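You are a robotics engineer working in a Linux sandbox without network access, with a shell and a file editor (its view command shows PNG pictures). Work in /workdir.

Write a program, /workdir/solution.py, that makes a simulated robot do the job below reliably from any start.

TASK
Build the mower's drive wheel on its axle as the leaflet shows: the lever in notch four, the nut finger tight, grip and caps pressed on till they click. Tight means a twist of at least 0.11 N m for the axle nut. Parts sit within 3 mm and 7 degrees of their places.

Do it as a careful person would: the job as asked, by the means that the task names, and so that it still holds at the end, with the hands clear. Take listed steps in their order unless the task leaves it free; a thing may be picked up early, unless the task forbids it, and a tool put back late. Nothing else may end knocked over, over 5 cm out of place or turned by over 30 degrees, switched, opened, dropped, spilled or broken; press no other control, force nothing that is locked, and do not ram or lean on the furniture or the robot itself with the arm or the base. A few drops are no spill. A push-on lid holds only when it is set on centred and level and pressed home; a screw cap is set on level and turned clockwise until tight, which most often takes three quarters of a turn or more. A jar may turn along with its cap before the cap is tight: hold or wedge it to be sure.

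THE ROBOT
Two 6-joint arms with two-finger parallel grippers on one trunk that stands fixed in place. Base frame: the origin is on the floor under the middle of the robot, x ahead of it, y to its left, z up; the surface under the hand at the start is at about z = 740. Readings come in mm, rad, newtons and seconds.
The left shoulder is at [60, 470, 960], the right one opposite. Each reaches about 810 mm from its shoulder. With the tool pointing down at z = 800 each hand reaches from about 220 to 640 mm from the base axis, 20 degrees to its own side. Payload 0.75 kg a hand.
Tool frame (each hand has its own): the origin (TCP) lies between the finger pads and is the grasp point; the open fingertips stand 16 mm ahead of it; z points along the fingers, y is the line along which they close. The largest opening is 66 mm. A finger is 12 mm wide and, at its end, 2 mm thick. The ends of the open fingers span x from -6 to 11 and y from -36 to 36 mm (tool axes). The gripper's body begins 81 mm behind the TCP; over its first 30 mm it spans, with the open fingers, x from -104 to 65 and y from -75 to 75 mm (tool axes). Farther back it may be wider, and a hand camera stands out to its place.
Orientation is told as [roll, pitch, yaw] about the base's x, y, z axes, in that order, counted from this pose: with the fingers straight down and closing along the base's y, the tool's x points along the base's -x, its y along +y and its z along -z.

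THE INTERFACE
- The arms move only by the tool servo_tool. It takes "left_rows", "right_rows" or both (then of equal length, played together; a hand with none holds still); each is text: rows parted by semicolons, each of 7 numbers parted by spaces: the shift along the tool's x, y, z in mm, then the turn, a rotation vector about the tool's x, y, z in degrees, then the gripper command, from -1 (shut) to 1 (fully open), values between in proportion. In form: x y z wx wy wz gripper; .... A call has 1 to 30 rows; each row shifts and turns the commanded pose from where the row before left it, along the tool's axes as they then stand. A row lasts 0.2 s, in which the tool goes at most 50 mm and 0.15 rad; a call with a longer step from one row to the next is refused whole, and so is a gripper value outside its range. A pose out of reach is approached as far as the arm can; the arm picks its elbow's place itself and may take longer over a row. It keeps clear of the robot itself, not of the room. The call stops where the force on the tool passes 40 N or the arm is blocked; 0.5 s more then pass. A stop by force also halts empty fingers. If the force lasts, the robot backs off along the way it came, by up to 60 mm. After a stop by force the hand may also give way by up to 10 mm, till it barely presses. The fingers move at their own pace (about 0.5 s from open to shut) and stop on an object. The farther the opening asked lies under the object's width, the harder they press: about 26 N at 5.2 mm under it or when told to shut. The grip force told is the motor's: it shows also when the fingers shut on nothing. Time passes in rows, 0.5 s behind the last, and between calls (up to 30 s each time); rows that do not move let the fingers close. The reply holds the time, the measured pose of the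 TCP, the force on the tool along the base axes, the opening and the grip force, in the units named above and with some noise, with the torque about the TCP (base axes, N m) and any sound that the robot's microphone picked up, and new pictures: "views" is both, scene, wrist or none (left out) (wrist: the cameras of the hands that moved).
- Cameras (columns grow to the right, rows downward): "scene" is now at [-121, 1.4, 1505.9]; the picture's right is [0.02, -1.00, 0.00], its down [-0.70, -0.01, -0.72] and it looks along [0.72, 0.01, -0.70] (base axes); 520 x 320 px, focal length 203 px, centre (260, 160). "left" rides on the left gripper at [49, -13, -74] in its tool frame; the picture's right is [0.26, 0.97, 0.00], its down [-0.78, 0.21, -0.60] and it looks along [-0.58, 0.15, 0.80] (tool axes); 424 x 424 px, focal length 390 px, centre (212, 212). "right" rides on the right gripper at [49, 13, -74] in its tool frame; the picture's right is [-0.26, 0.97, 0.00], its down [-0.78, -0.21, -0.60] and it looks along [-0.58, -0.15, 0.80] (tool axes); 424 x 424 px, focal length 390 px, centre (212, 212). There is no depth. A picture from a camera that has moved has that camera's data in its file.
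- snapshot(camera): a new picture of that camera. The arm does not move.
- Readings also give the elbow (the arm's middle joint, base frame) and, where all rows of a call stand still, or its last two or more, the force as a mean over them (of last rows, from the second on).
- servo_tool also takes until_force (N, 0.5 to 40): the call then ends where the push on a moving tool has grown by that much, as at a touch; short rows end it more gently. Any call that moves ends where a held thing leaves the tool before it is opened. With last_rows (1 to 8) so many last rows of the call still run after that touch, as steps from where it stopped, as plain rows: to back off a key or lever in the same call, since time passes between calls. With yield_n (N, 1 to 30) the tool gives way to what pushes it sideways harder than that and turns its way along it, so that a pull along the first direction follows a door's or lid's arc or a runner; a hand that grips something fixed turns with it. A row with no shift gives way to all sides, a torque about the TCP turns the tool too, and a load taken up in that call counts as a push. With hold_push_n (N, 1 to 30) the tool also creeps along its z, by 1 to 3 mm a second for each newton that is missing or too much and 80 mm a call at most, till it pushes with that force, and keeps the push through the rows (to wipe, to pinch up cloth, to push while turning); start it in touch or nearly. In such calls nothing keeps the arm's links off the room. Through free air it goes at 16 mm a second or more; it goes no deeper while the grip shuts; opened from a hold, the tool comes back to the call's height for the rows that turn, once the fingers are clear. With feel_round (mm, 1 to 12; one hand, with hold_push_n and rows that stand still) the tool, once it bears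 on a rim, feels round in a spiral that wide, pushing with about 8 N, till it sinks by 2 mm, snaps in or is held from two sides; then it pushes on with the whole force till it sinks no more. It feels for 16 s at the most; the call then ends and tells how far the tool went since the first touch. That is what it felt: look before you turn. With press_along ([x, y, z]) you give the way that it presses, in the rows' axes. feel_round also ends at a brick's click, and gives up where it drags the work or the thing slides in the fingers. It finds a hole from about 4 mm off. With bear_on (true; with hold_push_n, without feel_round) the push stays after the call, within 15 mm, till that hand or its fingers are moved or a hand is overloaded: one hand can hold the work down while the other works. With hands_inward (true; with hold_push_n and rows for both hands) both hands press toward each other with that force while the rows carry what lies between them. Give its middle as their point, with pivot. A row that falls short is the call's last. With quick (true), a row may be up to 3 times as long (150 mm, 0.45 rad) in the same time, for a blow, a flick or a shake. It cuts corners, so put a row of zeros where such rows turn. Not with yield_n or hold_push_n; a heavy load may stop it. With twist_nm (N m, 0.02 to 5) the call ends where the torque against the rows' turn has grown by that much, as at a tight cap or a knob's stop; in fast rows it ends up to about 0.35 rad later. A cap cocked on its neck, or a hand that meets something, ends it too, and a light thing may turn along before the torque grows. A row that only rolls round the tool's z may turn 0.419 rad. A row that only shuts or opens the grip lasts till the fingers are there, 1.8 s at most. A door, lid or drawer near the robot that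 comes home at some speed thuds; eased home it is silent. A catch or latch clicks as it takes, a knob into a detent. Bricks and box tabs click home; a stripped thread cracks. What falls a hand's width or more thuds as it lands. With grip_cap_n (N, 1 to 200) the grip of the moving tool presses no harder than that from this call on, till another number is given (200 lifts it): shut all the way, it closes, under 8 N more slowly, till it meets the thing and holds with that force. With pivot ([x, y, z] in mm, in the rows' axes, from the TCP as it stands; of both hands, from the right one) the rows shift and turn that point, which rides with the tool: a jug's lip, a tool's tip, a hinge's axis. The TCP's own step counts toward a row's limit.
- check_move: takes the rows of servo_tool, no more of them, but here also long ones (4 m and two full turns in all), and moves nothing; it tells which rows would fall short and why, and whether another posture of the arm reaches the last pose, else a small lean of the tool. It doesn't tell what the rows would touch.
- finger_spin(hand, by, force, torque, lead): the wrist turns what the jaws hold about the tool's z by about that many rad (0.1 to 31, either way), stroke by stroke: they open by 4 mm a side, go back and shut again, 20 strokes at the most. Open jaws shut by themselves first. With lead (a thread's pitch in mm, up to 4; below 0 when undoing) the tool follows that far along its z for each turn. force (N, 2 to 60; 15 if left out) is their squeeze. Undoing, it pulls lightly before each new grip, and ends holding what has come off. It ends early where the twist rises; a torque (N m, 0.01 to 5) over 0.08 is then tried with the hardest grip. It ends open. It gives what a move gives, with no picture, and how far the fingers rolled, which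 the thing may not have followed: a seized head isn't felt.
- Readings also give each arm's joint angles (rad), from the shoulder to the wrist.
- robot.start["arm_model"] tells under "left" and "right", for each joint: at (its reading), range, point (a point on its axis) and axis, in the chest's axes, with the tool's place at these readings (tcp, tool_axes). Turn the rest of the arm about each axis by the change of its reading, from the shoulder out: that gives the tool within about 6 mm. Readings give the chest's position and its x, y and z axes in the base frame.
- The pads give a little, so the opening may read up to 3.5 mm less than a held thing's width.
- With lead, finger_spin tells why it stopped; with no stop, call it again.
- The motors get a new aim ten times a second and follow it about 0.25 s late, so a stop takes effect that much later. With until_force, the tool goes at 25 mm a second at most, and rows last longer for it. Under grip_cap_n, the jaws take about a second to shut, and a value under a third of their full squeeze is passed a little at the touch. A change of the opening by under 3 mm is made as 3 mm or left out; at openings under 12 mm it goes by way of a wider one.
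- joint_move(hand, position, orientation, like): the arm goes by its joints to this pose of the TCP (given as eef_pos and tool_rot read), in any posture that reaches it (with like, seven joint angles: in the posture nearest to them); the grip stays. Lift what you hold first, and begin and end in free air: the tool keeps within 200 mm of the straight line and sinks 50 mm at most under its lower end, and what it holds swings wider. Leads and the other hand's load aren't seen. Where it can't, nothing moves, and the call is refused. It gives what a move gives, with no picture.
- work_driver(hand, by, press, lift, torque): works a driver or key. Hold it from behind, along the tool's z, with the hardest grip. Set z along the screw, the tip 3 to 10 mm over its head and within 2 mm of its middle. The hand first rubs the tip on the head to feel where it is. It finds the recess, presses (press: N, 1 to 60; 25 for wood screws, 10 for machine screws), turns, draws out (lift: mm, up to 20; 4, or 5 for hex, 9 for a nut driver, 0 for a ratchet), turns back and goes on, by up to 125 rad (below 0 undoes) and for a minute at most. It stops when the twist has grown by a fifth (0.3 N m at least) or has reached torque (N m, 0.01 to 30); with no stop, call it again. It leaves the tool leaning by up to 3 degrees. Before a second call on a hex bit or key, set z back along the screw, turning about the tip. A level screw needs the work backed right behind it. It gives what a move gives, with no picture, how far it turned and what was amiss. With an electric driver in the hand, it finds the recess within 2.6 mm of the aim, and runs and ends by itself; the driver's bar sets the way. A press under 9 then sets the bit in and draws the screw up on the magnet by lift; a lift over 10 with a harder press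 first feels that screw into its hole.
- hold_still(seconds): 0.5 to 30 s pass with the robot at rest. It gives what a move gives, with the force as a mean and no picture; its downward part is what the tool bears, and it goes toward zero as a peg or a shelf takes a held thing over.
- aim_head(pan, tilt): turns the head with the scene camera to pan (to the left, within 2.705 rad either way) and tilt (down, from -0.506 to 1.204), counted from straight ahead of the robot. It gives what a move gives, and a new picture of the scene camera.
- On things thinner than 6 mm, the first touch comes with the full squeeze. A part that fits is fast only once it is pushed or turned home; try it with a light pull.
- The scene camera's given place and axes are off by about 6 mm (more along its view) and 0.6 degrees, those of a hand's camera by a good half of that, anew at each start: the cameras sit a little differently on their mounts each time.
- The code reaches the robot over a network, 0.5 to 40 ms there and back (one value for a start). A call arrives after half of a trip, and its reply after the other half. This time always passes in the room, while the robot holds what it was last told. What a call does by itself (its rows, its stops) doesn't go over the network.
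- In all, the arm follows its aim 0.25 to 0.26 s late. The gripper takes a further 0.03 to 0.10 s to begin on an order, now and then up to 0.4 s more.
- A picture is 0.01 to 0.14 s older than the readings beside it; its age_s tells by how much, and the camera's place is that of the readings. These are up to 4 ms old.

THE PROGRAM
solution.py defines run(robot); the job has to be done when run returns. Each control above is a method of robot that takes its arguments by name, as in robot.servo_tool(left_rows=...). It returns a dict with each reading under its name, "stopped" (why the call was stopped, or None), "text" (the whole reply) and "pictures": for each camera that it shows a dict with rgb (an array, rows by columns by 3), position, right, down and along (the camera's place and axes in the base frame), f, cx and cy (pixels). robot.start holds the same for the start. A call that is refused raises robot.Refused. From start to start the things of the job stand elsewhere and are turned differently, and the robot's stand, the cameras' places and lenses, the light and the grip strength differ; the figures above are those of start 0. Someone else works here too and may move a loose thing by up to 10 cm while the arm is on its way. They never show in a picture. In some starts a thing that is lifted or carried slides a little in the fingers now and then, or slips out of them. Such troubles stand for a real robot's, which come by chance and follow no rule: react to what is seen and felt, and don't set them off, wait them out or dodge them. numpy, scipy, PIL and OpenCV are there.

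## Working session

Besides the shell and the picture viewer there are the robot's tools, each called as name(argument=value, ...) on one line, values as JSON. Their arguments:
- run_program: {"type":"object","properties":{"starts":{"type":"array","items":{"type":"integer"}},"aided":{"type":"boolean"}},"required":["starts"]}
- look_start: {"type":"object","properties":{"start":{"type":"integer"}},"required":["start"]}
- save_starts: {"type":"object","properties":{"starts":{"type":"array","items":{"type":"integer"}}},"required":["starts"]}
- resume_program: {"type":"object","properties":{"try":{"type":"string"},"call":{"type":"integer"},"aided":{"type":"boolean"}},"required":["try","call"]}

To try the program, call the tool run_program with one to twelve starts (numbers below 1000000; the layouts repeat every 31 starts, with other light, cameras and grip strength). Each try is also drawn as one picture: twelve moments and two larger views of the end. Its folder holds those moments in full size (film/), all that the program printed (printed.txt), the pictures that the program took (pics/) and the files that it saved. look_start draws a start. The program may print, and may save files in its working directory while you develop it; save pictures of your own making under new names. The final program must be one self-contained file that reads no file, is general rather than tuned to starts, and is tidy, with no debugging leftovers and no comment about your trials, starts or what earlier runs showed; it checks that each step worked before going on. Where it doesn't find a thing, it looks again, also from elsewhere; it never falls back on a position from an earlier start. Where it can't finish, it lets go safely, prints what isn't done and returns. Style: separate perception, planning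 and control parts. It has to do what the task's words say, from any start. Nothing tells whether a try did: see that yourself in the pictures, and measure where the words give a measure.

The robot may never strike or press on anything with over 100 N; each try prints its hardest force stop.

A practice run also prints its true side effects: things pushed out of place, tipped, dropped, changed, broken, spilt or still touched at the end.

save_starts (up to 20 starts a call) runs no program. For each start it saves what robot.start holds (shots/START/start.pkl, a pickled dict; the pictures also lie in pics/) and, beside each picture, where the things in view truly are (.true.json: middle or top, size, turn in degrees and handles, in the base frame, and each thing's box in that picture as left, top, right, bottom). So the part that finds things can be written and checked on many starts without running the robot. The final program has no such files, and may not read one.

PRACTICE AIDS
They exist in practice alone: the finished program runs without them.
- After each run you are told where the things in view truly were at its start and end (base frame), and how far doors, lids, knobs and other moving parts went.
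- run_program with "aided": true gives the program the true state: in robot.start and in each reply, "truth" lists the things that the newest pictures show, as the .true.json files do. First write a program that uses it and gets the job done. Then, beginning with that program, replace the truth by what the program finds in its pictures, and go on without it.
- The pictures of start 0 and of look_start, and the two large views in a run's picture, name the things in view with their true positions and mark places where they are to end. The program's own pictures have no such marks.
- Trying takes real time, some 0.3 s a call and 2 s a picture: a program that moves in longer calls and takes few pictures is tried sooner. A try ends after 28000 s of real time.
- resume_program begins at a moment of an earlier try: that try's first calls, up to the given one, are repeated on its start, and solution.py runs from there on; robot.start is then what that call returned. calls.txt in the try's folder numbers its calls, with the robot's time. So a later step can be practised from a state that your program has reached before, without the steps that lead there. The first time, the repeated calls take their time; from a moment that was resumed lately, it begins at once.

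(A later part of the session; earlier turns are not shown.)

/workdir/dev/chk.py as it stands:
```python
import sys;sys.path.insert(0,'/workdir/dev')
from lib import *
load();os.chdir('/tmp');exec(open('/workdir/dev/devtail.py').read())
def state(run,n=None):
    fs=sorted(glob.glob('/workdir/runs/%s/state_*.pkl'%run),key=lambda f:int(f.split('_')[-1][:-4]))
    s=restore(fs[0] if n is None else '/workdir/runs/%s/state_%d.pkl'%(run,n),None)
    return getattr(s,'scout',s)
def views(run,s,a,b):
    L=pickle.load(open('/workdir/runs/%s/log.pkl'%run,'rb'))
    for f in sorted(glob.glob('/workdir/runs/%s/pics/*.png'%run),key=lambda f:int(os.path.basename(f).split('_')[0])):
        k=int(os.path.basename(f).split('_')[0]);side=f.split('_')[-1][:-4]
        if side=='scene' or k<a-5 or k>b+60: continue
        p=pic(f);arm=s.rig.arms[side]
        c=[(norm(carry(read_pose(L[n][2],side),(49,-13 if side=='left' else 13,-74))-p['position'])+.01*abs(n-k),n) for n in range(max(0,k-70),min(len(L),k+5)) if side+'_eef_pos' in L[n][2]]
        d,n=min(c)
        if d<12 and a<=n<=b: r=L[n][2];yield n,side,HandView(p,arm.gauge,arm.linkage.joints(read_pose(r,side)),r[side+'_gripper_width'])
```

```bash
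cd /workdir && cat src/14_things.py
```

```text
# ====================================================================== the things of the job

# The fixture's frame: origin on the table under the axle, x toward the middle notch.
PLATE_TOP, PEG_TOP, SHAFT_STEP, SHAFT_TOP, SHOULDER, AXLE_TOP, SHAFT_X = 18.0, 27.1, 51.6, 57.6, 80.0, 95.2, -42.0
PLATE = np.vstack([arc(119.8, -33.7, 33.7, 9), arc(14.0, 42.2, 114.5, 6, (78.4, 71.0)),
                   arc(25.9, 114.5, 245.5, 13, (-48.1, 0)), arc(14.0, -114.5, -42.2, 6, (78.4, -71.0))])
FOOT = oblong(-91.9, 52.2, -61.9, 61.9)
PEGS = arc(107.9, -40, 40, 6)
FIXTURE = Shape(
    Slab(PLATE, 14.5, PLATE_TOP), Slab(FOOT, 0, 5.7, underside=False),
    *(Turned([(4.95, PLATE_TOP), (4.95, 24.7), (3.4, PEG_TOP), (0, PEG_TOP)], peg) for peg in PEGS),
    Turned([(6.2, PLATE_TOP), (6.2, 78.7), (4.9, SHOULDER), (4.9, 93.5), (3.65, AXLE_TOP), (0, AXLE_TOP)]),
    Turned([(5.9, PLATE_TOP), (5.9, 50.2), (4.4, SHAFT_STEP), (4.4, 56.4), (3.5, SHAFT_TOP), (0, SHAFT_TOP)],
           (SHAFT_X, 0), faint=(0,)),
    Turned([(13.7, PLATE_TOP), (13.7, 25.5), (10.5, 25.5), (10.5, PLATE_TOP)], (SHAFT_X, 0), faint=(3,)))
FIXTURE_BULK = [Block(PLATE, PLATE_TOP), Block(FOOT, 10), Round(6.3, AXLE_TOP), Round(6, SHAFT_TOP, (SHAFT_X, 0)),
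                Round(13.8, 25.5, (SHAFT_X, 0)), *(Round(5, PEG_TOP, peg) for peg in PEGS)]
# Far to the sides the table is not searched, so anything may stand there.
OFF_LIMITS = [Block(oblong(620, 1200, -250, 450), 90), Block(oblong(-1200, -620, -250, 450), 90)]
# The leaflet's board leans back from the middle of its lower edge.
BOARD = np.array([(-210, 0, 0), (210, 0, 0), (210, 152, 266), (-210, 152, 266)], float)
BOARD_BULK = Block(oblong(-222, 222, -21, 205), 270, [(0, -0.868, 0.496, -18)])
OWN_STAND = [Block(oblong(-300, 187, -650, 650), 836), Round(65, 1020, (60, 470)), Round(65, 1020, (60, -470))]

OPENING = 66.0
# Cross sections of a finger in the tool's frame: z, the span of x, and the span of y outside the opening.
FINGER = ((16.3, -1.9, 8.2, 0, 1.8), (-40, -21.6, 19.6, 5.2, 25.7), (-50, -25, 23.5, 6, 27), (-62, -25, 23.5, 7, 27))


def finger_shape(opening):
    return Shape(*(Wedge([(x, side * (opening / 2 + y), z) for z, x0, x1, y0, y1 in FINGER
                          for x in (x0, x1) for y in (y0, y1)]) for side in (-1, 1)))


@dataclass(eq=False)
class Kind:
    """A kind of part. Its frame has the origin in the middle of its underside as built in, and z along its bore."""
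    name: str
    shape: Shape
    radius: float
    height: float
    level: float              # the height of the edges that show best from above
    tint: tuple               # least and most red, least and most blue, against the table's colour
    width: float              # across the place where it is held
    low: float                # how far down the fingertips may come
    at: float = 0.0           # where along x it is held
    sides: int = 0            # from how many sides it can be held; 0 for any
    period: float = 0.0       # the least turn about z after which it looks the same; 0 if it is round
    reversible: bool = False
    mouth: float = 0.0        # the radius of the bore's mouth, where that alone tells a cap's ends apart
    bulk: list = None

    def __post_init__(self):
        self.bulk = self.bulk or [Round(self.radius, self.height)]

    @property
    def keyed(self):
        return self.period == TURN

    @property
    def flat(self):
        return self.height < 4

    @property
    def wide(self):
        return self.radius > 50


@dataclass(eq=False)
class Rest:
    """A way for a part to lie on the table: `frame` is its pose above a point of the table."""
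    kind: Kind
    frame: np.ndarray
    shape: Shape
    level: float
    period: float
    bulk: list
    stays: bool = False       # the bulk is a stand's, which stays when the part is taken
    floor: float = 0.0        # the height of what it lies on, if that is the work itself

    @property
    def lying(self):
        return bool(self.frame[2, 2] < 0.5)

    @property
    def middle(self):
        return np.r_[self.bulk[len(self.bulk) // 2].at, self.level]


def ring(radius, bore, height, chamfer=0.0):
    top = [(radius, height), (bore, height)]
    if chamfer:
        top = [(radius, height - chamfer), (radius - chamfer, height), (bore + chamfer, height), (bore, height - chamfer)]
    return Shape(Turned([(radius, 0), *top, (bore, 0), (radius, 0)], faint=(len(top) + 2,)))


def teeth(count, flank):
    tooth = np.array([(r, -half) for r, half in flank] + list(flank[::-1]))
    return np.vstack([tooth @ turn_z(TURN * i / count)[:2, :2].T for i in range(count)])


GREY, BRASS = (0.05, 0.45, -0.1, 0.35), (0.2, 0.8, -1.2, -0.2)
LEVER_POST, LEVER_THICKNESS = 133.3, 7.6
LEVER = Kind(
    "height lever",
    Shape(Slab(np.vstack([arc(14.05, 40, 320, 17), arc(9.05, -90, 90, 9, (133.7, 0))]), 0, LEVER_THICKNESS, [(0, 0, 6.5)]),
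          Turned([(4.4, LEVER_THICKNESS), (4.4, 24.9), (3.6, 25.7), (0, 25.7)], (LEVER_POST, 0))),
    143, 26, 7.6, GREY, width=18.1, low=1.0, at=20, sides=2, period=TURN,
    bulk=[Round(14, 7.6), Block(oblong(0, 143, -9, 9), 7.6), Round(4.5, 26, (LEVER_POST, 0))])
LEVER_BY_POST = replace(LEVER, width=8.8, low=11, at=LEVER_POST, sides=0)
BUSHING = Kind("bronze bushing", ring(9.87, 6.17, 15.9, 0.7), 10, 16, 16, BRASS, width=20, low=8.5, reversible=True)
SHIELD = Kind(
    "dust shield",
    Shape(Slab(arc(57.1, 0, 352.5, 48), 0, 2, [(SHAFT_X, 0, 10.45), (0, 0, 6.55)]),
          Turned([(10.65, 2), (10.65, 14.6), (6.55, 14.6), (6.55, 0)], faint=(3,))),
    57, 15, 2, GREY, width=21.5, low=4.5, period=TURN, bulk=[Round(57, 2), Round(10.8, 15)])
GRIP = Kind(
    "lever grip",
    Shape(Turned([(4.4, 19), (4.4, 1.2), (5.6, 0), (10, 0), (11.05, 1.05), (11.05, 24), (7, 28.2), (0, 28.2)], faint=(0,))),
    11, 28, 26, (0.15, 0.8, -2, -0.1), width=22, low=9, mouth=5.6)
BEARING = Kind(
    "ball bearing",
    Shape(Turned([(13.8, 0), (13.8, 8.5), (11.9, 8.5), (8.85, 8.5), (6.55, 8.5), (6.55, 0), (13.8, 0)], faint=(6,))),
    14, 8.7, 8.5, (0.35, 0.9, -0.1, 0.3), width=28, low=3.5, reversible=True)
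BRONZE_WASHER = Kind("bronze washer", ring(11.85, 6.45, 2.9), 12, 3, 3, BRASS, width=24, low=-3.5, reversible=True)
SLEEVE = Kind("spacer sleeve", ring(8.4, 6.45, 19.7), 8.5, 20, 20, (0, 0.33, -0.1, 0.3), width=17, low=9, reversible=True)
GEAR = Kind(
    "pinion gear",
    Shape(Slab(teeth(14, [(11.3, 1.3), (13.85, 1.25), (15.6, 0.45)]), 0, 13.9, [(0, 0, 6.2)],
               ridges=teeth(14, [(15.6, 0.45)])[::2])),
    15.7, 14, 14, GREY, width=31, low=4, period=TURN / 14, reversible=True)
PINION_CAP = Kind(
    "pinion cap", Shape(Turned([(4.5, 6), (4.5, 0), (8.5, 0), (8.5, 7.4), (7.85, 8.5), (0, 8.5)], faint=(0,))),
    8.5, 8.4, 8, (-0.6, 0.2, 0.3, 1.2), width=17, low=1.8, mouth=4.5)
WHEEL = Kind(
    "drive wheel",
    Shape(Turned([(87, 0), (93, 6), (93, 34), (87, 41), (61.5, 41), (58, 41), (58, 33), (18.65, 33), (18.65, 45),
                  (14.1, 45), (14.1, 39), (8.9, 39), (8.9, 0)], faint=(0, 1, 2, 3, 12))),
    94, 46, 41, GREY, width=37.3, low=37, bulk=[Round(94, 42, inner=57), Round(94, 35), Round(18.7, 45.5)])
STEEL_WASHER = Kind("steel washer", ring(10.75, 5.65, 2.25), 11, 2.3, 2, GREY, width=22, low=-4, reversible=True)
NUT = Kind("axle nut", Shape(Slab(arc(9.6, 0, 300, 6), 0, 9.8, [(0, 0, 5.25)])), 9.8, 10, 10, BRASS,
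           width=17, low=1.5, sides=6, period=TURN / 6, reversible=True)
HUB_CAP = Kind(
    "hub cap", Shape(Turned([(19, 30), (19, 0), (22.9, 0), (22.9, 33.6), (19.9, 36.7), (0, 36.7)], faint=(0,))),
    23, 37, 35, (0.7, 3, -0.4, 0.5), width=46, low=23)


def resting(kind, frame, level, period, bulk, floor=0.0):
    return Rest(kind, frame, Shape(*kind.shape.solids, frame=frame), level, period, bulk, floor=floor)


@cache
def upright(kind):
    return resting(kind, np.eye(4), kind.level, kind.period, kind.bulk)


@cache
def upside_down(kind):
    return resting(kind, pose(kind.height * UP, turn_x(math.pi)), kind.height, kind.period, kind.bulk)


@cache
def on_side(kind):
    """A round part on its side; one with teeth or corners stands on two of them."""
    axis = kind.radius * math.cos(kind.period / 2)
    frame = pose((-kind.height / 2, 0, axis), turn_y(math.pi / 2) @ turn_z(kind.period / 2))
    bulk = [Block(oblong(-kind.height / 2, kind.height / 2, -kind.radius, kind.radius), 2 * axis)]
    return resting(kind, frame, axis + 2, TURN, bulk)


@cache
def lever_on_edge(side):
    frame = pose((0, side * LEVER_THICKNESS / 2, 14), turn_y(0.037) @ turn_x(side * math.pi / 2))
    bulk = [Round(5, 28), Block(oblong(-14, 143, -4, 4), 24), Round(9, 14, (LEVER_POST, -13 * side))]
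    return resting(LEVER, frame, 20, TURN, bulk)


def on_stand(kind, neck, peg):
    seat = 14.0
    stand = Turned([(16.9, -seat), (16.9, 3.3 - seat), (neck, 3.3 - seat), (neck, 0), (peg, 0), (peg, 3.7),
                    (peg - 1.05, 5), (0, 5)], faint=(4,))
    frame = pose(seat * UP)
    return Rest(kind, frame, Shape(stand, *kind.shape.solids, frame=frame), seat + kind.height, 0.0,
                [Round(17, 3.5), Round(neck, seat + 5)], stays=True)


LAID_OUT = [upright(kind) for kind in (WHEEL, SHIELD, LEVER, HUB_CAP, BEARING, GEAR, BUSHING, SLEEVE, PINION_CAP, NUT)]
LAID_OUT += [on_side(GRIP), on_stand(BRONZE_WASHER, 8.1, 5.65), on_stand(STEEL_WASHER, 7.45, 4.7)]


@cache
def raised(rest, floor):
    lift = pose(floor * UP)
    return resting(rest.kind, lift @ rest.frame, rest.level + floor, rest.period,
                   [bulk.placed(lift) for bulk in rest.bulk], floor)


def ways_to_lie(kinds):
    """How parts may lie that have been moved or have fallen: on the table, the plate, the shield or the wheel."""
    kinds = list(dict.fromkeys(kinds))
    small = [kind for kind in kinds if not kind.wide]
    rests = [upright(kind) for kind in kinds] + [on_side(kind) for kind in small]
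    rests += [upside_down(kind) for kind in small if not kind.reversible]
    rests += [raised(rest, floor) for rest in rests if not rest.kind.wide for floor in (PLATE_TOP, 28.0, 63.3, 71.3)]
    rests += [lever_on_edge(side) for side in (-1, 1) if LEVER in kinds]
    return rests + [rest for rest in LAID_OUT if rest.stays and rest.kind in kinds]


@dataclass(eq=False)
class Step:
    """One part of the leaflet, with its seat in the fixture's frame."""
    kind: Kind
    seat: np.ndarray
    ledges: tuple             # the heights of its underside at which it meets something unless it is well centred
    key: float = None         # the height at which it meets something unless it is turned right
    tamp: float = None        # the opening with which the fingertips can press it home
    short: float = 0.0        # how far above its seat the fingers let it go
    tight: bool = False       # it goes home only under pressure
    clicks: bool = False

    @property
    def depth(self):
        """How far above its seat the part is clear of its shaft."""
        return (self.ledges[0] if self.seat[:2, 3].any() else AXLE_TOP) - self.seat[2, 3]


NOTCH_FOUR = turn_z(math.radians(-16))
THREAD_PITCH, FLAT = 1.5, TURN / 6
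ON_AXLE, ON_SHAFT = (AXLE_TOP, SHOULDER), (SHAFT_TOP, SHAFT_STEP)
STEPS = [
    Step(LEVER, pose((0, 0, PLATE_TOP), NOTCH_FOUR), ON_AXLE, key=PEG_TOP),
    Step(BUSHING, pose((SHAFT_X, 0, PLATE_TOP)), ON_SHAFT, tamp=14, short=6, tight=True),
    Step(SHIELD, pose((0, 0, 26)), ON_AXLE, key=34),
    Step(GRIP, pose(NOTCH_FOUR @ (LEVER_POST, 0, 26)), (44,), tamp=0, short=1.5, tight=True, clicks=True),
    Step(BEARING, pose((0, 0, 41)), ON_AXLE, tamp=19, short=34, tight=True),
    Step(BRONZE_WASHER, pose((SHAFT_X, 0, 34)), ON_SHAFT, tamp=16, short=1),
    Step(SLEEVE, pose((0, 0, 50)), ON_AXLE, short=1),
    Step(GEAR, pose((SHAFT_X, 0, 37)), ON_SHAFT),
    Step(PINION_CAP, pose((SHAFT_X, 0, SHAFT_STEP)), (SHAFT_TOP,), tamp=0, short=1.5, tight=True, clicks=True),
    Step(WHEEL, pose((0, 0, 30.3)), (AXLE_TOP, 70), key=45),
    Step(BEARING, pose((0, 0, 70)), ON_AXLE, tamp=18, short=5, tight=True),
    Step(STEEL_WASHER, pose((0, 0, 80)), (AXLE_TOP,), tamp=14, short=12.5),
    Step(NUT, pose((0, 0, 82.4)), (AXLE_TOP,), short=10),
    Step(HUB_CAP, pose((0, 0, 64)), (75,), tamp=0, short=2, tight=True, clicks=True),
]
```

```bash
cd /workdir && cat src/45_grasp.py
```

```text
def lookouts(gauge, obstacles):
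    """Postures from which to search the table, with their cameras' poses."""
    bearing, out, turn, lean = grid(np.radians(np.arange(-80, 81, 10)), np.arange(200, 561, 60),
                                    np.radians([-60, -30, 0, 30, 60]), np.radians([-30, -15, 0]))
    places = gauge.linkage.shoulder * (1, 1, 0) + np.c_[out * np.cos(bearing), out * np.sin(bearing), 0 * out + TABLE + 215]
    poses = pose(places, tool_axes(bearing + turn, lean))
    q = gauge.linkage.joints(poses)
    good = in_reach(q) & (abs(places[:, 1]) < 620)
    good[good] = clearance(poses[good], *hand_points(OPENING), obstacles) > 20
    return q[good], poses[good] @ gauge.mount


class SearchPlan:
    """Chooses one view after another, each the one that shows most of what is still unseen.

    When all has been seen, a new round begins from other postures.
    """

    def __init__(self, gauges, cells, worth, obstacles):
        self.cells, self.worth, self.round = cells, worth, 0
        self.unseen = np.ones(len(cells), bool)
        self.options = [(side, q, camera) for side, gauge in zip(HANDS, gauges)
                        for q, camera in zip(*lookouts(gauge, obstacles))]
        self.sides = np.array([side for side, _, _ in self.options])
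        self.postures = np.array([q for _, q, _ in self.options])
        sights = {side: gauge.open_hand() for side, gauge in zip(HANDS, gauges)}
        self.shows = np.array([in_good_sight(camera, sights[side], cells) for side, _, camera in self.options])

    def left(self):  #D
        return self.round, int(self.unseen.sum())  #D

    def gain(self, view):
        return (in_good_sight(view.camera, view, self.cells) & self.unseen) @ self.worth

    def tick_off(self, view):
        self.unseen &= ~in_good_sight(view.camera, view, self.cells)

    def next_view(self, side, joints):
        gains = self.shows @ (self.worth * self.unseen)
        if gains.max() < 2.5 * self.worth.min():
            self.round += 1
            self.unseen[:] = True
            gains = self.shows @ self.worth
        if self.round > 1:
            return None
        way = np.where(self.sides == side, abs((self.postures - joints) * JOINT_ARMS).max(1), 1500 if side else 0)
        best = int(np.argmax(gains / (1 + way / 1200 + 0.1 * strain(self.postures))))
        self.shows[(self.sides == self.sides[best]) & (abs(self.postures - self.postures[best]).max(1) < 0.3)] = False
        return self.options[best][:2]


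# ====================================================================== planning: grasps and moves

GRASP_TURNS = np.radians(np.arange(0, 360, 15))
GRASP_LEANS = np.radians(np.r_[-180:30:7.5, 30:60:2.5, 60:180:7.5])   # finer where the arm reaches farthest
FINGER_GAP = 6.0
SET_DOWN_COST = 4.0


def fingertip(lean):
    """The point of the fingers' ends that is laid on a part's axis, and how far above their lowest corner it is."""
    sine = np.sin(lean)
    aside, back = 3.0 * np.clip(sine / 0.45, -1, 1), 4.0 * np.clip((abs(sine) - 0.7) / 0.3, 0, 1)
    return np.stack([3.15 + aside, 0 * sine, 16.3 - back], -1), (5.05 - abs(aside)) * abs(sine)


def grasp(kind, turn, lean):
    """The tool's pose in the frame of the part that it holds."""
    tip, above = fingertip(lean)
    height = kind.height / 2 + (kind.low + above - kind.height / 2) * np.clip(2 * np.cos(lean), -1, 1)
    return pose(np.stack([kind.at + 0 * height, 0 * height, height], -1), tool_axes(turn, lean)) @ pose(-tip)


def pose_costs(linkage, tools, opening, obstacles, lift, lenient=False):
    """What it costs to stand at each tool pose and to rise from it by `lift`; infinite where that can't be done.

    Plans keep some reserve, which is given up (`lenient`) as a last resort, or once the part is in the fingers.
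    """
    costs = np.full(tools.shape[:-2], np.inf)
    low, high = linkage.joints(tools), linkage.joints(shifted(tools, lift * UP))
    reserve = 0.0 if lenient else 1.0
    good = in_reach(low, reserve) & in_reach(high, reserve) & (abs(low - high).max(-1) < 1.1 - 0.2 * reserve)
    good &= (abs(tools[..., 2, 1]) < 0.25 - 0.13 * reserve) & (tools[..., 2, 2] < -0.36 - 0.14 * reserve)
    if good.any():
        points, room = hand_points(opening)
        tight = clearance(tools[good], points, room, obstacles)
        wide = clearance(tools[good], points[room > 3], room[room > 3], obstacles)
        cramped = sum(cost * (clearance(tools[good], *finger_points(opening, spare), obstacles) < 0)
                      for spare, cost in ((2, 4), (4, 1.5), (7, 0.4)))
        lean, slant = np.arccos(-tools[good][:, 2, 2]), np.arccos(-tools[good][:, 2, :3] @ unit((-46, 0, 88)))
        costs[good] = np.where(tight > 2.5 * reserve - 2.5, np.maximum(strain(low[good]), strain(high[good])) * 0.5 + 2 * lean ** 2
                               + 0.4 * slant ** 2 + np.maximum(0, 1 - wide / 10) + cramped + np.maximum(0, -tight), np.inf)
    return costs


@dataclass(eq=False)
class Station:
    """A pose of a part. For each arm and grasp: the cost of holding it there, and that of taking it up from there."""
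    hold: Kind
    pose: np.ndarray
    holding: np.ndarray
    taking: np.ndarray
    rest: Rest = None


def held_out(linkage, tools):
    """How far from the shoulder the weight of the hand and its load hangs."""
    return np.linalg.norm((tools[..., :3, 3] - 80 * tools[..., :3, 2] - linkage.shoulder)[..., :2], axis=-1)


def station(linkages, hold, T, obstacles, lift, rest=None, floor=0.0):
    """The wheel is so heavy that a stretched arm can only lower it, and one stretched farther can't even hold it."""
    turn, lean = np.meshgrid(GRASP_TURNS, GRASP_LEANS, indexing="ij")
    tools = shifted(T @ grasp(hold, turn, lean), max(0, TABLE + floor + 0.3 - T[2, 3] - hold.low) * UP)
    costs = np.min([[pose_costs(linkage, tools, hold.width + 2 * FINGER_GAP, obstacles, lift, lenient) + 9 * lenient
                     for linkage in linkages] for lenient in ([False] if rest else [False, True])], axis=0)
    out = np.array([held_out(linkage, tools) for linkage in linkages]) * (hold is WHEEL)
    costs += 2 * np.sin(lean) ** 2 * (hold is WHEEL)
    taking = costs + np.interp(out, (555, 585, 600, 650), (0, 1, 5, 60))
    if hold.sides and abs(T[2, 2]) > 0.5:
        taking[:, abs(wrap(GRASP_TURNS, TURN / hold.sides)) > 0.01] = np.inf
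    return Station(hold, T, costs + np.interp(out, (570, 610, 640, 680), (0, 1, 8, 50)), taking, rest)


def link(source, target):
    """The cost of the best single carry between two stations, with its arm and grasp."""
    total = source.taking + (target.holding if source.hold.keyed else target.holding.min(1, keepdims=True))
    best = np.unravel_index(np.argmin(total), total.shape)
    return total[best], best


@dataclass
class Move:
    """One carry of a part: to its seat, or, with a `rest`, to a place on the table from which it is taken anew."""
    cost: float
    side: str
    hold: Kind
    frame: np.ndarray         # the part as it is to be built in, in the frame in which it was seen
    grasp: np.ndarray
    target: np.ndarray
    rest: Rest = None


def free_places(bench, rest, obstacles, count):
    """Poses for a part on free table, spread over the stretch where the arms work. A wide one may overhang a little."""
    middle = rest.middle[:2]
    outline = footprint(rest.bulk, 14, 12.0)
    borne = np.linalg.norm(outline[:, :2] - middle, axis=1) < 75
    known = cKDTree(bench.cells[bench.is_table, :2])
    cells = bench.cells[bench.is_table & (abs(bench.cells[:, 1]) < 480) & (bench.cells[:, 0] < 660)]
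    turns = np.arange(8) * TURN / 8 if rest.period == TURN else np.zeros(1)
    poses = (pose(cells[:, None], turn_z(turns)) @ pose((*-middle, 0))).reshape(-1, 4, 4)
    placed, middles = carry(poses, outline), np.repeat(cells, len(turns), axis=0)
    room = np.min([bulk.gaps(placed).min(-1) for bulk in obstacles], axis=0)
    on_table = (known.query(placed[:, borne, :2])[0] < bench.CELL).all(-1)
    for_fingers = max(10, 64 - rest.bulk[0].radius)
    worth, chosen = np.where(on_table & (room > 0), np.minimum(room, for_fingers), -np.inf), []
    for side in np.resize((0, 0, -1, 0, 0, 1) if count > 12 else (0, -1, 1), count):
        best = np.argmax(worth - 0.2 * np.linalg.norm(middles - (380, 260 * side, TABLE), axis=1))
        away = np.linalg.norm(middles - middles[best], axis=1)
        chosen += list(poses[(away < 1) & np.isfinite(worth)])
        worth[away < 55] = -np.inf
    return chosen


def sources_of(linkages, part, hold, obstacles):
    """The stations at which a part can be taken as it lies; a grasp that has failed on it costs more."""
    frames = [np.eye(4)] + [pose(hold.height * UP, turn_x(math.pi))] * (hold.reversible and part.rest.lying)
    frames += list(pose(R=turn_z(np.radians([5, 10])))) * (not hold.period and not part.rest.lying)
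    sources = [station(linkages, hold, part.pose @ frame, obstacles, 40, floor=part.rest.floor) for frame in frames]
    for source in sources:
        axes = source.pose[:3, :3] @ tool_axes(*np.meshgrid(GRASP_TURNS, GRASP_LEANS, indexing="ij"))
        for side, failed in part.failed_grasps:
            source.taking[HANDS.index(side)] += 3 * ((axes * failed).sum((-1, -2)) > 2.75)
    return sources


def gap_to(part, bulks):
    outline = carry(part.mark.pose, footprint(part.rest.bulk, 0, 8.0))
    return min(bulk.gaps(outline).min() for bulk in bulks)


def next_move(linkages, bench, part, step, keep_off=()):
    """The first carry of the cheapest way to bring a part to its seat; None if there is none.

    With `keep_off`, the way leads by a place on the table that is clear of those bulks.
    The wheel needs so much room that its way may lead by a place from which other parts have to be cleared.
    """
    kind = part.kind
    movable = [other for other in bench.parts if kind is WHEEL and other is not part and not other.rest.stays]
    others = bench.obstacles(part, *movable) + (part.bulk if part.rest.stays else []) + list(keep_off)

    def stop_at(hold, rest, T):
        own = [bulk.placed(T) for bulk in rest.bulk]
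        stop = station(linkages, hold, T @ rest.frame, others + own, 40, rest)
        stop.holding += 1.5 * sum(gap_to(other, own) < 20 for other in movable)
        stop.holding += 3 * kind.flat + 3 * (rest.lying and kind.height < kind.radius)
        return stop

    seat = shifted(bench.fixture.pose @ bench.seat(step), step.short * UP)
    goal = station(linkages, kind, seat, others + [bulk.placed(seat) for bulk in kind.bulk], step.depth - step.short + 16)
    holds = [kind] + [LEVER_BY_POST] * (kind is LEVER)
    sources = [source for hold in holds for source in sources_of(linkages, part, hold, bench.obstacles())]
    ways = [(*link(source, goal), source, goal) for source in sources if source.hold is kind and not keep_off]
    if all(way[0] > SET_DOWN_COST + 2 for way in ways):
        stops = [{hold: stop_at(hold, rest, T) for hold in holds}
                 for rest in [upright(kind)] + [on_side(kind)] * part.rest.lying
                 for T in free_places(bench, rest, others, 9 if rest.period == TURN else 24)]
        onward = [link(stop[kind], goal)[0] for stop in stops]
        ready = [(stops[i], onward[i]) for i in np.argsort(onward)[:10]]
        for stop, cost in zip(stops, onward):
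            cost = min(cost, *(link(stop[hold], then[hold])[0] + SET_DOWN_COST + last
                               for then, last in ready for hold in holds))
            for source in sources:
                first, how = link(source, stop[source.hold])
                ways.append((first + SET_DOWN_COST + cost, how, source, stop[source.hold]))
    ways = [way for way in ways if np.isfinite(way[0])]
    if not ways:
        return None
    cost, (arm, turn, lean), source, target = min(ways, key=lambda way: way[0])
    return Move(cost, HANDS[arm], source.hold, inverse(part.pose) @ source.pose,
                grasp(source.hold, GRASP_TURNS[turn], GRASP_LEANS[lean]), target.pose, target.rest)


def best_push(linkages, bench, part, starts, ends, wishes):
    """The arm's side, and the tool's poses for the best of some pushes with shut fingers; None if none can be made."""
    turn, lean, push = grid(GRASP_TURNS, np.radians(np.arange(-45, 46, 7.5)), range(len(starts)))
    first, last = (pose(places[push], tool_axes(turn, lean)) @ pose(-fingertip(lean)[0]) for places in (starts, ends))
    for lenient in (False, True):
        costs = np.array([pose_costs(linkage, first, 0, bench.obstacles(), 40, lenient) + wishes[push]
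                          + pose_costs(linkage, last, 0, bench.obstacles(part), 40, lenient) for linkage in linkages])
        arm, best = np.unravel_index(np.argmin(costs), costs.shape)
        if np.isfinite(costs[arm, best]):
            return HANDS[arm], first[best], last[best]
    return None


def toppling_push(linkages, bench, lever):
    """The push that takes the lever off its edge."""
    along, start = grid((25, 45, 65, 85, 105), (16, 22))
    starts, ends = (carry(lever.pose, np.c_[along, 0 * along, across]) * (1, 1, 0) + (TABLE + 13) * UP
                    for across in (start, -16 + 0 * start))
    return best_push(linkages, bench, lever, starts, ends, abs(along - 65) / 40)


def freeing_push(linkages, bench, part):
    """The push that takes a part toward more room and better reach, and keeps it on the table."""
    middle, outline = part.middle * (1, 1, 0), carry(part.mark.pose, footprint(part.rest.bulk, 0, 4.0))
    ways = np.pad(arc(1, 0, 345, 24), ((0, 0), (0, 1)))
    behind = middle + ways * ((outline - middle) @ ways.T).min(0)[:, None] + (TABLE + part.rest.floor + 4) * UP
    places = outline + ways[:, None, None] * np.array([0, 10, 25, 40])[:, None, None] + (part.rest.floor + 3) * UP
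    room = np.min([bulk.gaps(places).min(-1) for bulk in bench.obstacles(part)], axis=0)
    off_table = cKDTree(bench.cells[bench.is_table, :2]).query((middle + 80 * ways)[:, :2])[0] > bench.CELL
    out = np.min([np.linalg.norm((middle + 25 * ways - linkage.shoulder)[:, :2], axis=1) for linkage in linkages], axis=0)
    wishes = 0.1 * np.maximum(out, 550) - 0.3 * np.minimum(room[:, 2], 25) + 8 * off_table
    wishes[room.min(1) < np.minimum(room[:, 0], 3) - 1.5] = np.inf
    return best_push(linkages, bench, part, np.vstack([behind - 8 * ways, behind - 13 * ways]),
                     np.tile(behind + 25 * ways, (2, 1)), np.tile(wishes, 2))


def way_out(kind, T, obstacles):
    """The shortest level shift that takes a part from under whatever overhangs it."""
    outline = carry(T, footprint(kind.bulk, -2, 8.0))
    shifts = [np.zeros(3)] + [np.r_[way, 0] for length in (10, 20, 30, 45) for way in arc(length, 0, 330, 12)]
    return next((shift for shift in shifts if all(bulk.gaps(outline + shift).min() > 0 for bulk in obstacles)), shifts[0])


def in_the_way(linkages, bench, part, coming):
    """Whether some bulks that are to come would cover a part, or make it hard to take."""
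    gap = gap_to(part, coming)
    if not 8 < gap < 90:
        return gap <= 8
    now, then = (station(linkages, part.kind, part.pose, bench.obstacles() + more, 40).taking.min()
                 for more in ([], coming))
    return then > now + 2


def best_turn(linkage, kind, target, held, obstacles, lift):
    """The target pose of a held part, turned about its own axis to suit the arm; None if no turn does."""
    turns = np.zeros(1) if kind.keyed else np.radians(np.arange(0, 360, 5))
    targets = target @ pose(R=turn_z(turns))
    own = [bulk.placed(target) for bulk in kind.bulk] if target[2, 2] > 0.9 else []
    costs = pose_costs(linkage, shifted(targets @ inverse(held), 2 * UP), kind.width + FINGER_GAP, obstacles + own, lift,
                       lenient=True)
    return targets[np.argmin(costs)] if np.isfinite(costs.min()) else None


def spare_place(linkage, bench, rest, held):
    """A free place on the table where an arm can put what it holds; None if there is none."""
    obstacles = bench.obstacles()
    places = (best_turn(linkage, rest.kind, T @ rest.frame, held, obstacles, 25)
              for T in free_places(bench, rest, obstacles, 24))
    return next((place for place in places if place is not None), None)


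def second_grasp(linkages, bench, step, tried):
    """The arm's side and the tool's pose to take a part anew on its shaft, across the directions that were tried."""
    T = levelled(bench.fixture.pose @ bench.built[step])
    costs = station(linkages, step.kind, T, bench.obstacles(), 30).taking
    for closing in tried:
        costs = costs + 2.5 * ((T[:3, :3] @ turn_z(GRASP_TURNS))[..., 1] @ closing)[:, None] ** 2
    arm, turn, lean = np.unravel_index(np.argmin(costs), costs.shape)
    if np.isinf(costs[arm, turn, lean]):
        return None
    return HANDS[arm], T @ grasp(step.kind, GRASP_TURNS[turn], GRASP_LEANS[lean])


def tamping_pose(linkages, bench, step, busy):
    """The arm's side, the tool's axes and the point of its fingertips with which to press a part home.

    Upright fingers keep a part level. One that is cocked is righted by a finger on its high side.
    """
    T = bench.fixture.pose @ bench.built[step]
    top = carry(bench.fixture.pose @ bench.seat(step), (step.kind.height + 3) * UP)
    turn, lean = grid(GRASP_TURNS, np.radians(np.r_[-50:-10:5, -10:10:2.5, 10:51:5]))
    tips = np.c_[3.15 + 4.2 * np.clip(np.sin(lean) / 0.15, -1, 1), 0 * lean, 16.3 + 0 * lean]
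    tools = pose(top, tool_axes(turn, lean)) @ pose(-tips)
    wish = (8 if step.tamp and step.tight else 3) * abs(lean) + 0.5 * (abs(lean) > 0.01)
    if step.tamp:
        across = np.cross(unit(T[:3, 2] * (1, 1, 0)), UP)
        wish += np.interp(tilt_of(T), (0.03, 0.1), (0, 6)) * (tools[:, :3, 1] @ across) ** 2
    for lenient in (False, True):
        costs = np.array([pose_costs(linkage, tools, step.kind.width + 8 if step.tamp else 0, bench.obstacles(step),
                                     step.depth + 10, lenient) + wish + 0.8 * (side != busy)
                          for side, linkage in zip(HANDS, linkages)])
        arm, best = np.unravel_index(np.argmin(costs), costs.shape)
        if np.isfinite(costs[arm, best]):
            return HANDS[arm], tools[best, :3, :3], tips[best]
    return None


@dataclass
class Sweep:
    """How an arm turns the nut: with the tool leaning so much, and heading anywhere from `first` down to `last`."""
    side: str
    lean: float
    first: float
    last: float
    OPENING = NUT.width + 11


def best_sweep(linkages, bench, step, tried):
    """The most upright and widest sweep that an arm can make round the nut, other than those that were tried."""
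    seat, options = carry(bench.fixture.pose, step.seat[:3, 3]), []
    for side, linkage in zip(HANDS, linkages):
        turns = linkage.bearing(seat) + np.radians(np.arange(180, -181, -5))
        for lean in np.radians(np.arange(-45, 46, 5)):
            tools = pose(seat, turn_z(turns)) @ grasp(NUT, 0.0, lean)
            costs = np.minimum(*(pose_costs(linkage, tools, Sweep.OPENING, bench.obstacles(), 25, lenient) + 4 * lenient
                                 for lenient in (False, True)))
            costs += 6 * abs(lean) + sum(3 for sweep in tried if sweep.side == side and abs(sweep.lean - lean) < 0.1)
            for count in (14, 26, 38):
                worst = sliding_window_view(costs, count).max(-1)
                start = np.argmin(worst)
                options.append((worst[start] + 54 / count, Sweep(side, lean, turns[start], turns[start + count - 1])))
    cost, sweep = min(options, key=lambda option: option[0])
    return sweep if np.isfinite(cost) else None


def held_points(kind, held):
    """Points on a held part in the tool's frame."""
    under = footprint(kind.bulk, 0, 10.0)
    return carry(held, np.vstack([under, under[::3] + min(kind.height, kind.bulk[0].top) * UP]))
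```

```bash
cd /workdir && ls runs | tail -30 && cat st && cat dev/odd.py && grep -n "steel washer" runs/039_start94/printed.txt | head -40 | cut -c1-200
```

```text
031_start51
031_start72
032_start43
032_start45
032_start50
032_start62
032_start63
032_start65
032_start66
032_start68
032_start69
032_start72
033_start66
034_start43
035_start68
036_start43
037_start72
038_start43
039_start100
039_start103
039_start106
039_start110
039_start112
039_start113
039_start93
039_start94
039_start95
039_start96
039_start97
039_start99
#!/bin/bash
# st RUN "from" "to" : notes of one step
./nt $1 | awk -v a="CHECKPOINT $2" 'index($0,"CHECKPOINT"){p=index($0,a)>0} p' | awk '/ true /{printf "  => %s t%s",$3,$5;next} {printf "\n%s",$0}' | sed 's/\[ /[/g; s/ \]/]/g; s/-0\. /0 /g; s/ 0\. / 0 /g'
import sys;sys.path.insert(0,'/workdir/dev')
exec(open('/workdir/dev/chk.py').read())
def name(r): return ('stand' if r.stays else 'inv' if r.frame[2,2]<-.5 else 'side' if r.lying else 'up')+('%+d'%r.floor if r.floor else '')
# run, checkpoint, first call, last call, kind, true middle
CASES=[('032_start50',311,311,403,BEARING,(405,264,754)),('032_start50',621,621,851,GEAR,(353,-36,756)),('032_start63',294,294,398,BEARING,(475,379,754)),
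 ('032_start63',811,811,924,GEAR,(337,-215,756)),('032_start63',991,991,1083,PINION_CAP,(349,-323,748)),('032_start68',573,573,700,GEAR,(453,43,756)),
 ('032_start68',374,374,388,BEARING,(427,-319,754)),('032_start62',962,962,970,BEARING,(341,301,754)),('031_start45',522,536,602,BEARING,(554,125,754)),
 ('032_start62',280,280,288,GRIP,(528,-255,754)),('032_start65',234,234,244,GRIP,(270,104,754)),('032_start69',256,256,264,GRIP,(393,-66,754))]
def sights(case,most=5):
    run,n,a,b,kind,P=case;s=state(run,n);bench=s.bench;P=np.array(P,float);out=[]
    for part in [p for p in bench.parts if p.kind is kind and (norm(p.middle-P)<40 or run[:3]=='031')]: bench.remove(part)
    for c,side,v in views(run,s,a,b):
        uv=v.project(P)
        if v.framed(uv,25) and sample(v.openness,uv[None])[0]>15 and v.unhidden(P[None],bench.bodies())[0]: out.append((c,v))
    out=sorted(out,key=lambda o:norm(o[1].eye-P))[:most]
    return bench,kind,P,out
def crop(v,things,P,size=160):
    uv=v.project(P);r=int(32*v.focal/norm(v.eye-P));k=size/(2*r)
    M=np.array([[k,0,size/2-k*uv[0]],[0,k,size/2-k*uv[1]]]);im=cv2.warpAffine((255*(v.rgb[...,::-1]/255.)**.7).astype('u1'),M,(size,size),flags=cv2.INTER_CUBIC)
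    for sh,T in things:
        for u,w in (v.project(carry(T,visible_edges(v,sh,T,pitch=4)[0]))-.5)@M[:,:2].T+M[:,2]:
            if 0<=u<size and 0<=w<size: im[int(w),int(u)]=(255,0,255)
    return im
if __name__=='__main__':
  rows=[]
  for i in map(int,sys.argv[1:]):
    bench,kind,P,out=sights(CASES[i]);print(i,CASES[i][:2],kind.name);row=[]
    S=Search([kind],ways_to_lie([kind]),bench.obstacles())
    d=lambda f:(name(f.rest),round(float(f.score),2),round(f.fit.support,2),round(57.3*heading(f.fit.pose)))
    for c,v in out: S.scan(v)
    near=[f for f in S.finds if norm((carry(f.fit.pose,f.rest.middle)-P)[:2])<14];far=[f for f in S.finds if f not in near]
    best={}
    for f in sorted(near,key=lambda f:f.score): best[name(f.rest)]=f
    print('  ',[d(f) for f in best.values()],'false',[d(f)[:2] for f in sorted(far,key=lambda f:-f.score)[:2]])
    for f in sorted(best.values(),key=lambda f:-f.score)[:2]:
        cl=[examine(v,f.rest,f.fit.pose,14,least_share=0.3) for c,v in out];print('    check',name(f.rest),[round(float(g.score),2) for g in cl])
        row=row or [crop(v,[(g.rest.shape,g.fit.pose)],P) for g,(c,v) in zip(cl,out)]
    rows.append(np.hstack(row+[np.zeros((160,160,3),'u1')]*(8-len(row))))
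  cv2.imwrite('/workdir/v/b.png',np.vstack(rows))
2:the steel washer is not where it was
3:the steel washer is not in the fingers, which stand at 0 mm
6:the steel washer is not where it was
9:the steel washer is not where it was
10:the steel washer is not where it was
13:the steel washer is not where it was
14:Stopping: the steel washer could not be seated
15:Not done: steel washer, axle nut, hub cap
```

```bash
cd /workdir && cat dev/devtail.py | head -c 9000; cat dev/chk.py; cat dev/sh.py
```

```text
import pickle as _pk, traceback as _tb, os as _os
np.set_printoptions(precision=1,suppress=True,linewidth=200)
LOG=[];MOVES=[];PUSHES=[];PEEK=False;LAST=99;MOST=99;_N=[0,0];_OUT=open('notes.txt','w')
def note(*a): print('%4d'%_N[0],*a,file=_OUT,flush=True)
def show(view,things):
    im=cv2.resize((255*(view.rgb[...,::-1]/255.)**.75).astype('u1'),None,fx=1.5,fy=1.5,interpolation=cv2.INTER_CUBIC)
    for (sh,T),col in zip(things,[(255,255,0),(255,0,255),(0,255,0)]):
        for u,v in view.project(carry(T,visible_edges(view,sh,T,[t for t in things if t[0] is not sh],pitch=5)[0]))*1.5: im[int(v-.5):int(v+1.5),int(u-.5):int(u+1.5)]=col
    im=im[::-1,::-1].copy();cv2.putText(im,str(_N[0]),(5,25),0,.9,(0,255,255),2);_os.makedirs('show',exist_ok=True);_N[1]+=1;cv2.imwrite('show/%04d_%03d.jpg'%tuple(_N),im)
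class Spy:
    def __init__(s,robot): s._r=robot;s.start=robot.start;s.Refused=robot.Refused;LOG.append(('start',{},robot.start))
    def __getattr__(s,name):
        f=getattr(s._r,name)
        def g(**kw):
            r=f(**kw);_N[0]+=1;LOG.append((name,kw,{k:v for k,v in r.items() if k!='pictures'}))
            if r['stopped']: note('STOP',r['stopped'].split('):')[-1].split(';')[0][:90])
            for l in r['text'].split('\n'):
                if 'sound' in l or 'click' in l or 'heard' in l: note('SOUND',l)
            return r
        return g
def savelog(): _pk.dump(LOG,open('log.pkl','wb'));_pk.dump(MOVES,open('moves.pkl','wb'));_pk.dump([p[:3]+({k:v for k,v in p[3].items() if k!='pictures'},)+p[4:] for p in PUSHES],open('pushes.pkl','wb'))
_run=run
_print=print
def print(*a,**k):
    _print(*a,**k)
    if 'file' not in k: note('PRINT',*a)
def run(robot):
    try: _run(Spy(robot))
    except Exception as e: note(_tb.format_exc()[-900:]);_print(repr(e)[:200])
    savelog()

RESUME=None;FORCE=[]
def _named():
    d={k:v for k,v in globals().items() if isinstance(v,Kind)}
    for k,v in list(d.items()): d['up'+k]=upright(v);d['side'+k]=on_side(v)
    d.update({'step%d'%i:s for i,s in enumerate(STEPS)});d.update({'laid%d'%i:s for i,s in enumerate(LAID_OUT)})
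    d.update({'cls'+k:v for k,v in globals().items() if isinstance(v,type) and v.__module__==Kind.__module__})
    return d
import types as _ty
def _rebuild(name): 
    c=globals()[name];return c.__new__(c)
def _enc(o,memo,ids):
    if id(o) in ids: return ('@',ids[id(o)])
    if isinstance(o,Spy): return ('@','robot')
    if id(o) in memo: return ('#',id(o))
    if type(o).__module__==Kind.__module__ and hasattr(o,'__dict__'):
        memo[id(o)]=None;memo[id(o)]=(type(o).__name__,{k:_enc(v,memo,ids) for k,v in o.__dict__.items() if k not in('edge_maps','openness')});return ('#',id(o))
    if isinstance(o,dict): return ('d',[(_enc(k,memo,ids),_enc(v,memo,ids)) for k,v in o.items()])
    if isinstance(o,(list,tuple,set)): return (type(o).__name__,[_enc(v,memo,ids) for v in o])
    return ('v',o)
def checkpoint(scout,tag=''):
    memo={};root=_enc(scout,memo,{id(v):k for k,v in _named().items()})
    _pk.dump((root,memo),open('state_%d.pkl'%_N[0],'wb'));note('CHECKPOINT',tag)
def restore(path,robot):
    root,memo=_pk.load(open(path,'rb'));names=_named();names['robot']=robot
    objs={i:_rebuild(c) for i,(c,_) in memo.items()}
    def dec(e):
        t,v=e
        if t=='@': return names[v]
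        if t=='#': return objs[v]
        if t=='d': return {dec(a):dec(b) for a,b in v}
        if t=='v': return v
        return {'list':list,'tuple':tuple,'set':set}[t](dec(x) for x in v)
    for i,(c,d) in memo.items(): objs[i].__dict__.update({k:dec(v) for k,v in d.items()})
    for o in objs.values():
        if isinstance(o,Bench) and not hasattr(o,'board'): o.board=shifted(o.fixture.pose@pose((0,270,0)),(o.fixture.expected-o.fixture.pose)[:3,3])
    return dec(root)
def resumed(robot):
    import glob
    if robot.start['clock']<1: return None
    for path,call,clock,code in FORCE:
        if abs(clock-robot.start['clock'])<3:
            job=restore('/workdir/runs/'+path+'.pkl',robot);_N[0]=call;job.rig.reading=robot.start;bench=job.bench
            exec(code,{**globals(),**locals()});return job
    key='%.1f %s %s'%(robot.start['clock'],np.round(robot.start['left_eef_pos']),np.round(robot.start['right_eef_pos']))
    for f in sorted(glob.glob('/workdir/runs/*/state_*.pkl'),reverse=True)[:400]:
        if RESUME and not any(r in f for r in RESUME): continue
        s=restore(f,robot);r=s.rig.reading
        if abs(r['clock']-robot.start['clock'])<3 and all(norm(np.array(robot.start[side+'_eef_pos'])-r[side+'_eef_pos'])<1.5 for side in HANDS):
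            _N[0]=int(f.split('_')[-1][:-4]);note('resume',f,robot.start['clock']-r['clock'],[np.array(robot.start[side+'_eef_pos'])-r[side+'_eef_pos'] for side in HANDS])
            s.rig.reading=robot.start;return s
    raise RuntimeError('no state '+key)
def truth(rig,*names):
    for t in rig.reading.get('truth',[]):
        if any(n in str(t.get('name')) for n in names): note('   TRUTH',t['centre'],'yaw',t['yaw'],'tilt',t['tilt'],'z',t['foot_top_z'][0]-740)
def keep(tag,view,what,expected,bench,rig):
    kind=getattr(what,'kind',what);_os.makedirs('keep',exist_ok=True)
    ts=[t for t in rig.reading.get('truth',[]) if t['name']==kind.name]
    t=min(ts,key=lambda t:norm(np.array(t['centre'])-expected[:3,3])) if ts else None
    _pk.dump(dict(tag=tag,kind=kind.name,step=STEPS.index(what) if what in STEPS else None,pic=dict(rgb=view.rgb,f=view.focal,cx=view.centre[0],cy=view.centre[1]),camera=view.camera,tool=view.tool,opening=view.opening,expected=expected,
      fixture=bench.fixture.pose,built={STEPS.index(s):T for s,T in bench.built.items()},truth=t),open('keep/%04d_%s.pkl'%(_N[0],tag),'wb'))
def peek(hand):
    if not PEEK: return
    old=hand.rig.reading;r=hand.rig.call('snapshot',camera=hand.arm.side);hand.rig.reading={**old,'pictures':r['pictures'],'truth':r.get('truth',[])}
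    T=hand.part_pose;ts=[t for t in r.get('truth',[]) if t['name']==hand.kind.name]
    if ts:
        t=min(ts,key=lambda t:norm(np.array(t['centre'])-T[:3,3]));note('      true',t['foot_top_z'][0]-740,'tilt',t['tilt'],'yaw',t['yaw'])
    v=hand.arm.view();show(v,[(hand.kind.shape,T)]);keep('peek',v,hand.kind,T,hand.bench,hand.rig);hand.rig.reading=old

ODD={}
def put(job,part,rest):
    b=job.bench;kind=part.kind;lk=job.linkages;others=b.obstacles(part)+(part.bulk if part.rest.stays else []);ways=[]
    srcs=sources_of(lk,part,kind,b.obstacles());rng=np.random.default_rng(_N[0])
    for T in free_places(b,rest,others,9 if rest.period==TURN else 24):
        stop=station(lk,kind,T@rest.frame,others+[k.placed(T) for k in rest.bulk],40,rest)
        for s in srcs: c,how=link(s,stop);ways.append((c+rng.random()*2,how,s,stop))
    cost,(arm,turn,lean),s,t=min(ways,key=lambda w:w[0])
    if not np.isfinite(cost): raise Trouble('meddle: no way')
    job.shift(part,Move(cost,HANDS[arm],kind,inverse(part.pose)@s.pose,grasp(kind,GRASP_TURNS[turn],GRASP_LEANS[lean]),t.pose,rest))
def meddle(job,step):
    key=round(job.bench.fixture.pose[0,3]+job.bench.fixture.pose[1,3])
    how=ODD(job,step) if callable(ODD) else None
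    if not how: return
    b=job.bench;kind=step.kind;last=lambda:[p for p in b.parts if p.kind is kind][-1]
    note('MEDDLE',kind.name,how)
    try:
        if not last().rest.lying: put(job,last(),on_side(kind))
        if how=='inv': put(job,last(),upside_down(kind))
        p=last();b.remove(p);near=p.middle
    except Lost as e: note('meddle lost',e);near=e.near
    except Trouble as e: note('meddle trouble',e);near=job.free_hand()
    truth(job.rig,kind.name);job.hand=None;checkpoint(job,'odd '+kind.name)
    if b.missing(): job.scout.hunt(near=near)
    note('MEDDLED')
import sys;sys.path.insert(0,'/workdir/dev')
from lib import *
load();os.chdir('/tmp');exec(open('/workdir/dev/devtail.py').read())
def state(run,n=None):
    fs=sorted(glob.glob('/workdir/runs/%s/state_*.pkl'%run),key=lambda f:int(f.split('_')[-1][:-4]))
    s=restore(fs[0] if n is None else '/workdir/runs/%s/state_%d.pkl'%(run,n),None)
    return getattr(s,'scout',s)
def views(run,s,a,b):
    L=pickle.load(open('/workdir/runs/%s/log.pkl'%run,'rb'))
    for f in sorted(glob.glob('/workdir/runs/%s/pics/*.png'%run),key=lambda f:int(os.path.basename(f).split('_')[0])):
        k=int(os.path.basename(f).split('_')[0]);side=f.split('_')[-1][:-4]
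        if side=='scene' or k<a-5 or k>b+60: continue
        p=pic(f);arm=s.rig.arms[side]
        c=[(norm(carry(read_pose(L[n][2],side),(49,-13 if side=='left' else 13,-74))-p['position'])+.01*abs(n-k),n) for n in range(max(0,k-70),min(len(L),k+5)) if side+'_eef_pos' in L[n][2]]
        d,n=min(c)
        if d<12 and a<=n<=b: r=L[n][2];yield n,side,HandView(p,arm.gauge,arm.linkage.joints(read_pose(r,side)),r[side+'_gripper_width'])
import cv2,numpy as np,glob,sys
a,b=int(sys.argv[2]),int(sys.argv[3]);c=int(sys.argv[4]) if len(sys.argv)>4 else 4;s=int(sys.argv[5]) if len(sys.argv)>5 else 400
fs=[f for f in sorted(glob.glob('/workdir/runs/%s/show/*.jpg'%sys.argv[1])) if a<=int(f.split('/')[-1][:4])<=b]
ims=[cv2.resize(cv2.imread(f),(s,s),interpolation=cv2.INTER_AREA) for f in fs]
ims+=[ims[0]*0]*(-len(ims)%c)
cv2.imwrite('/workdir/v/b.png',np.vstack([np.hstack(ims[i:i+c]) for i in range(0,len(ims),c)]))
```

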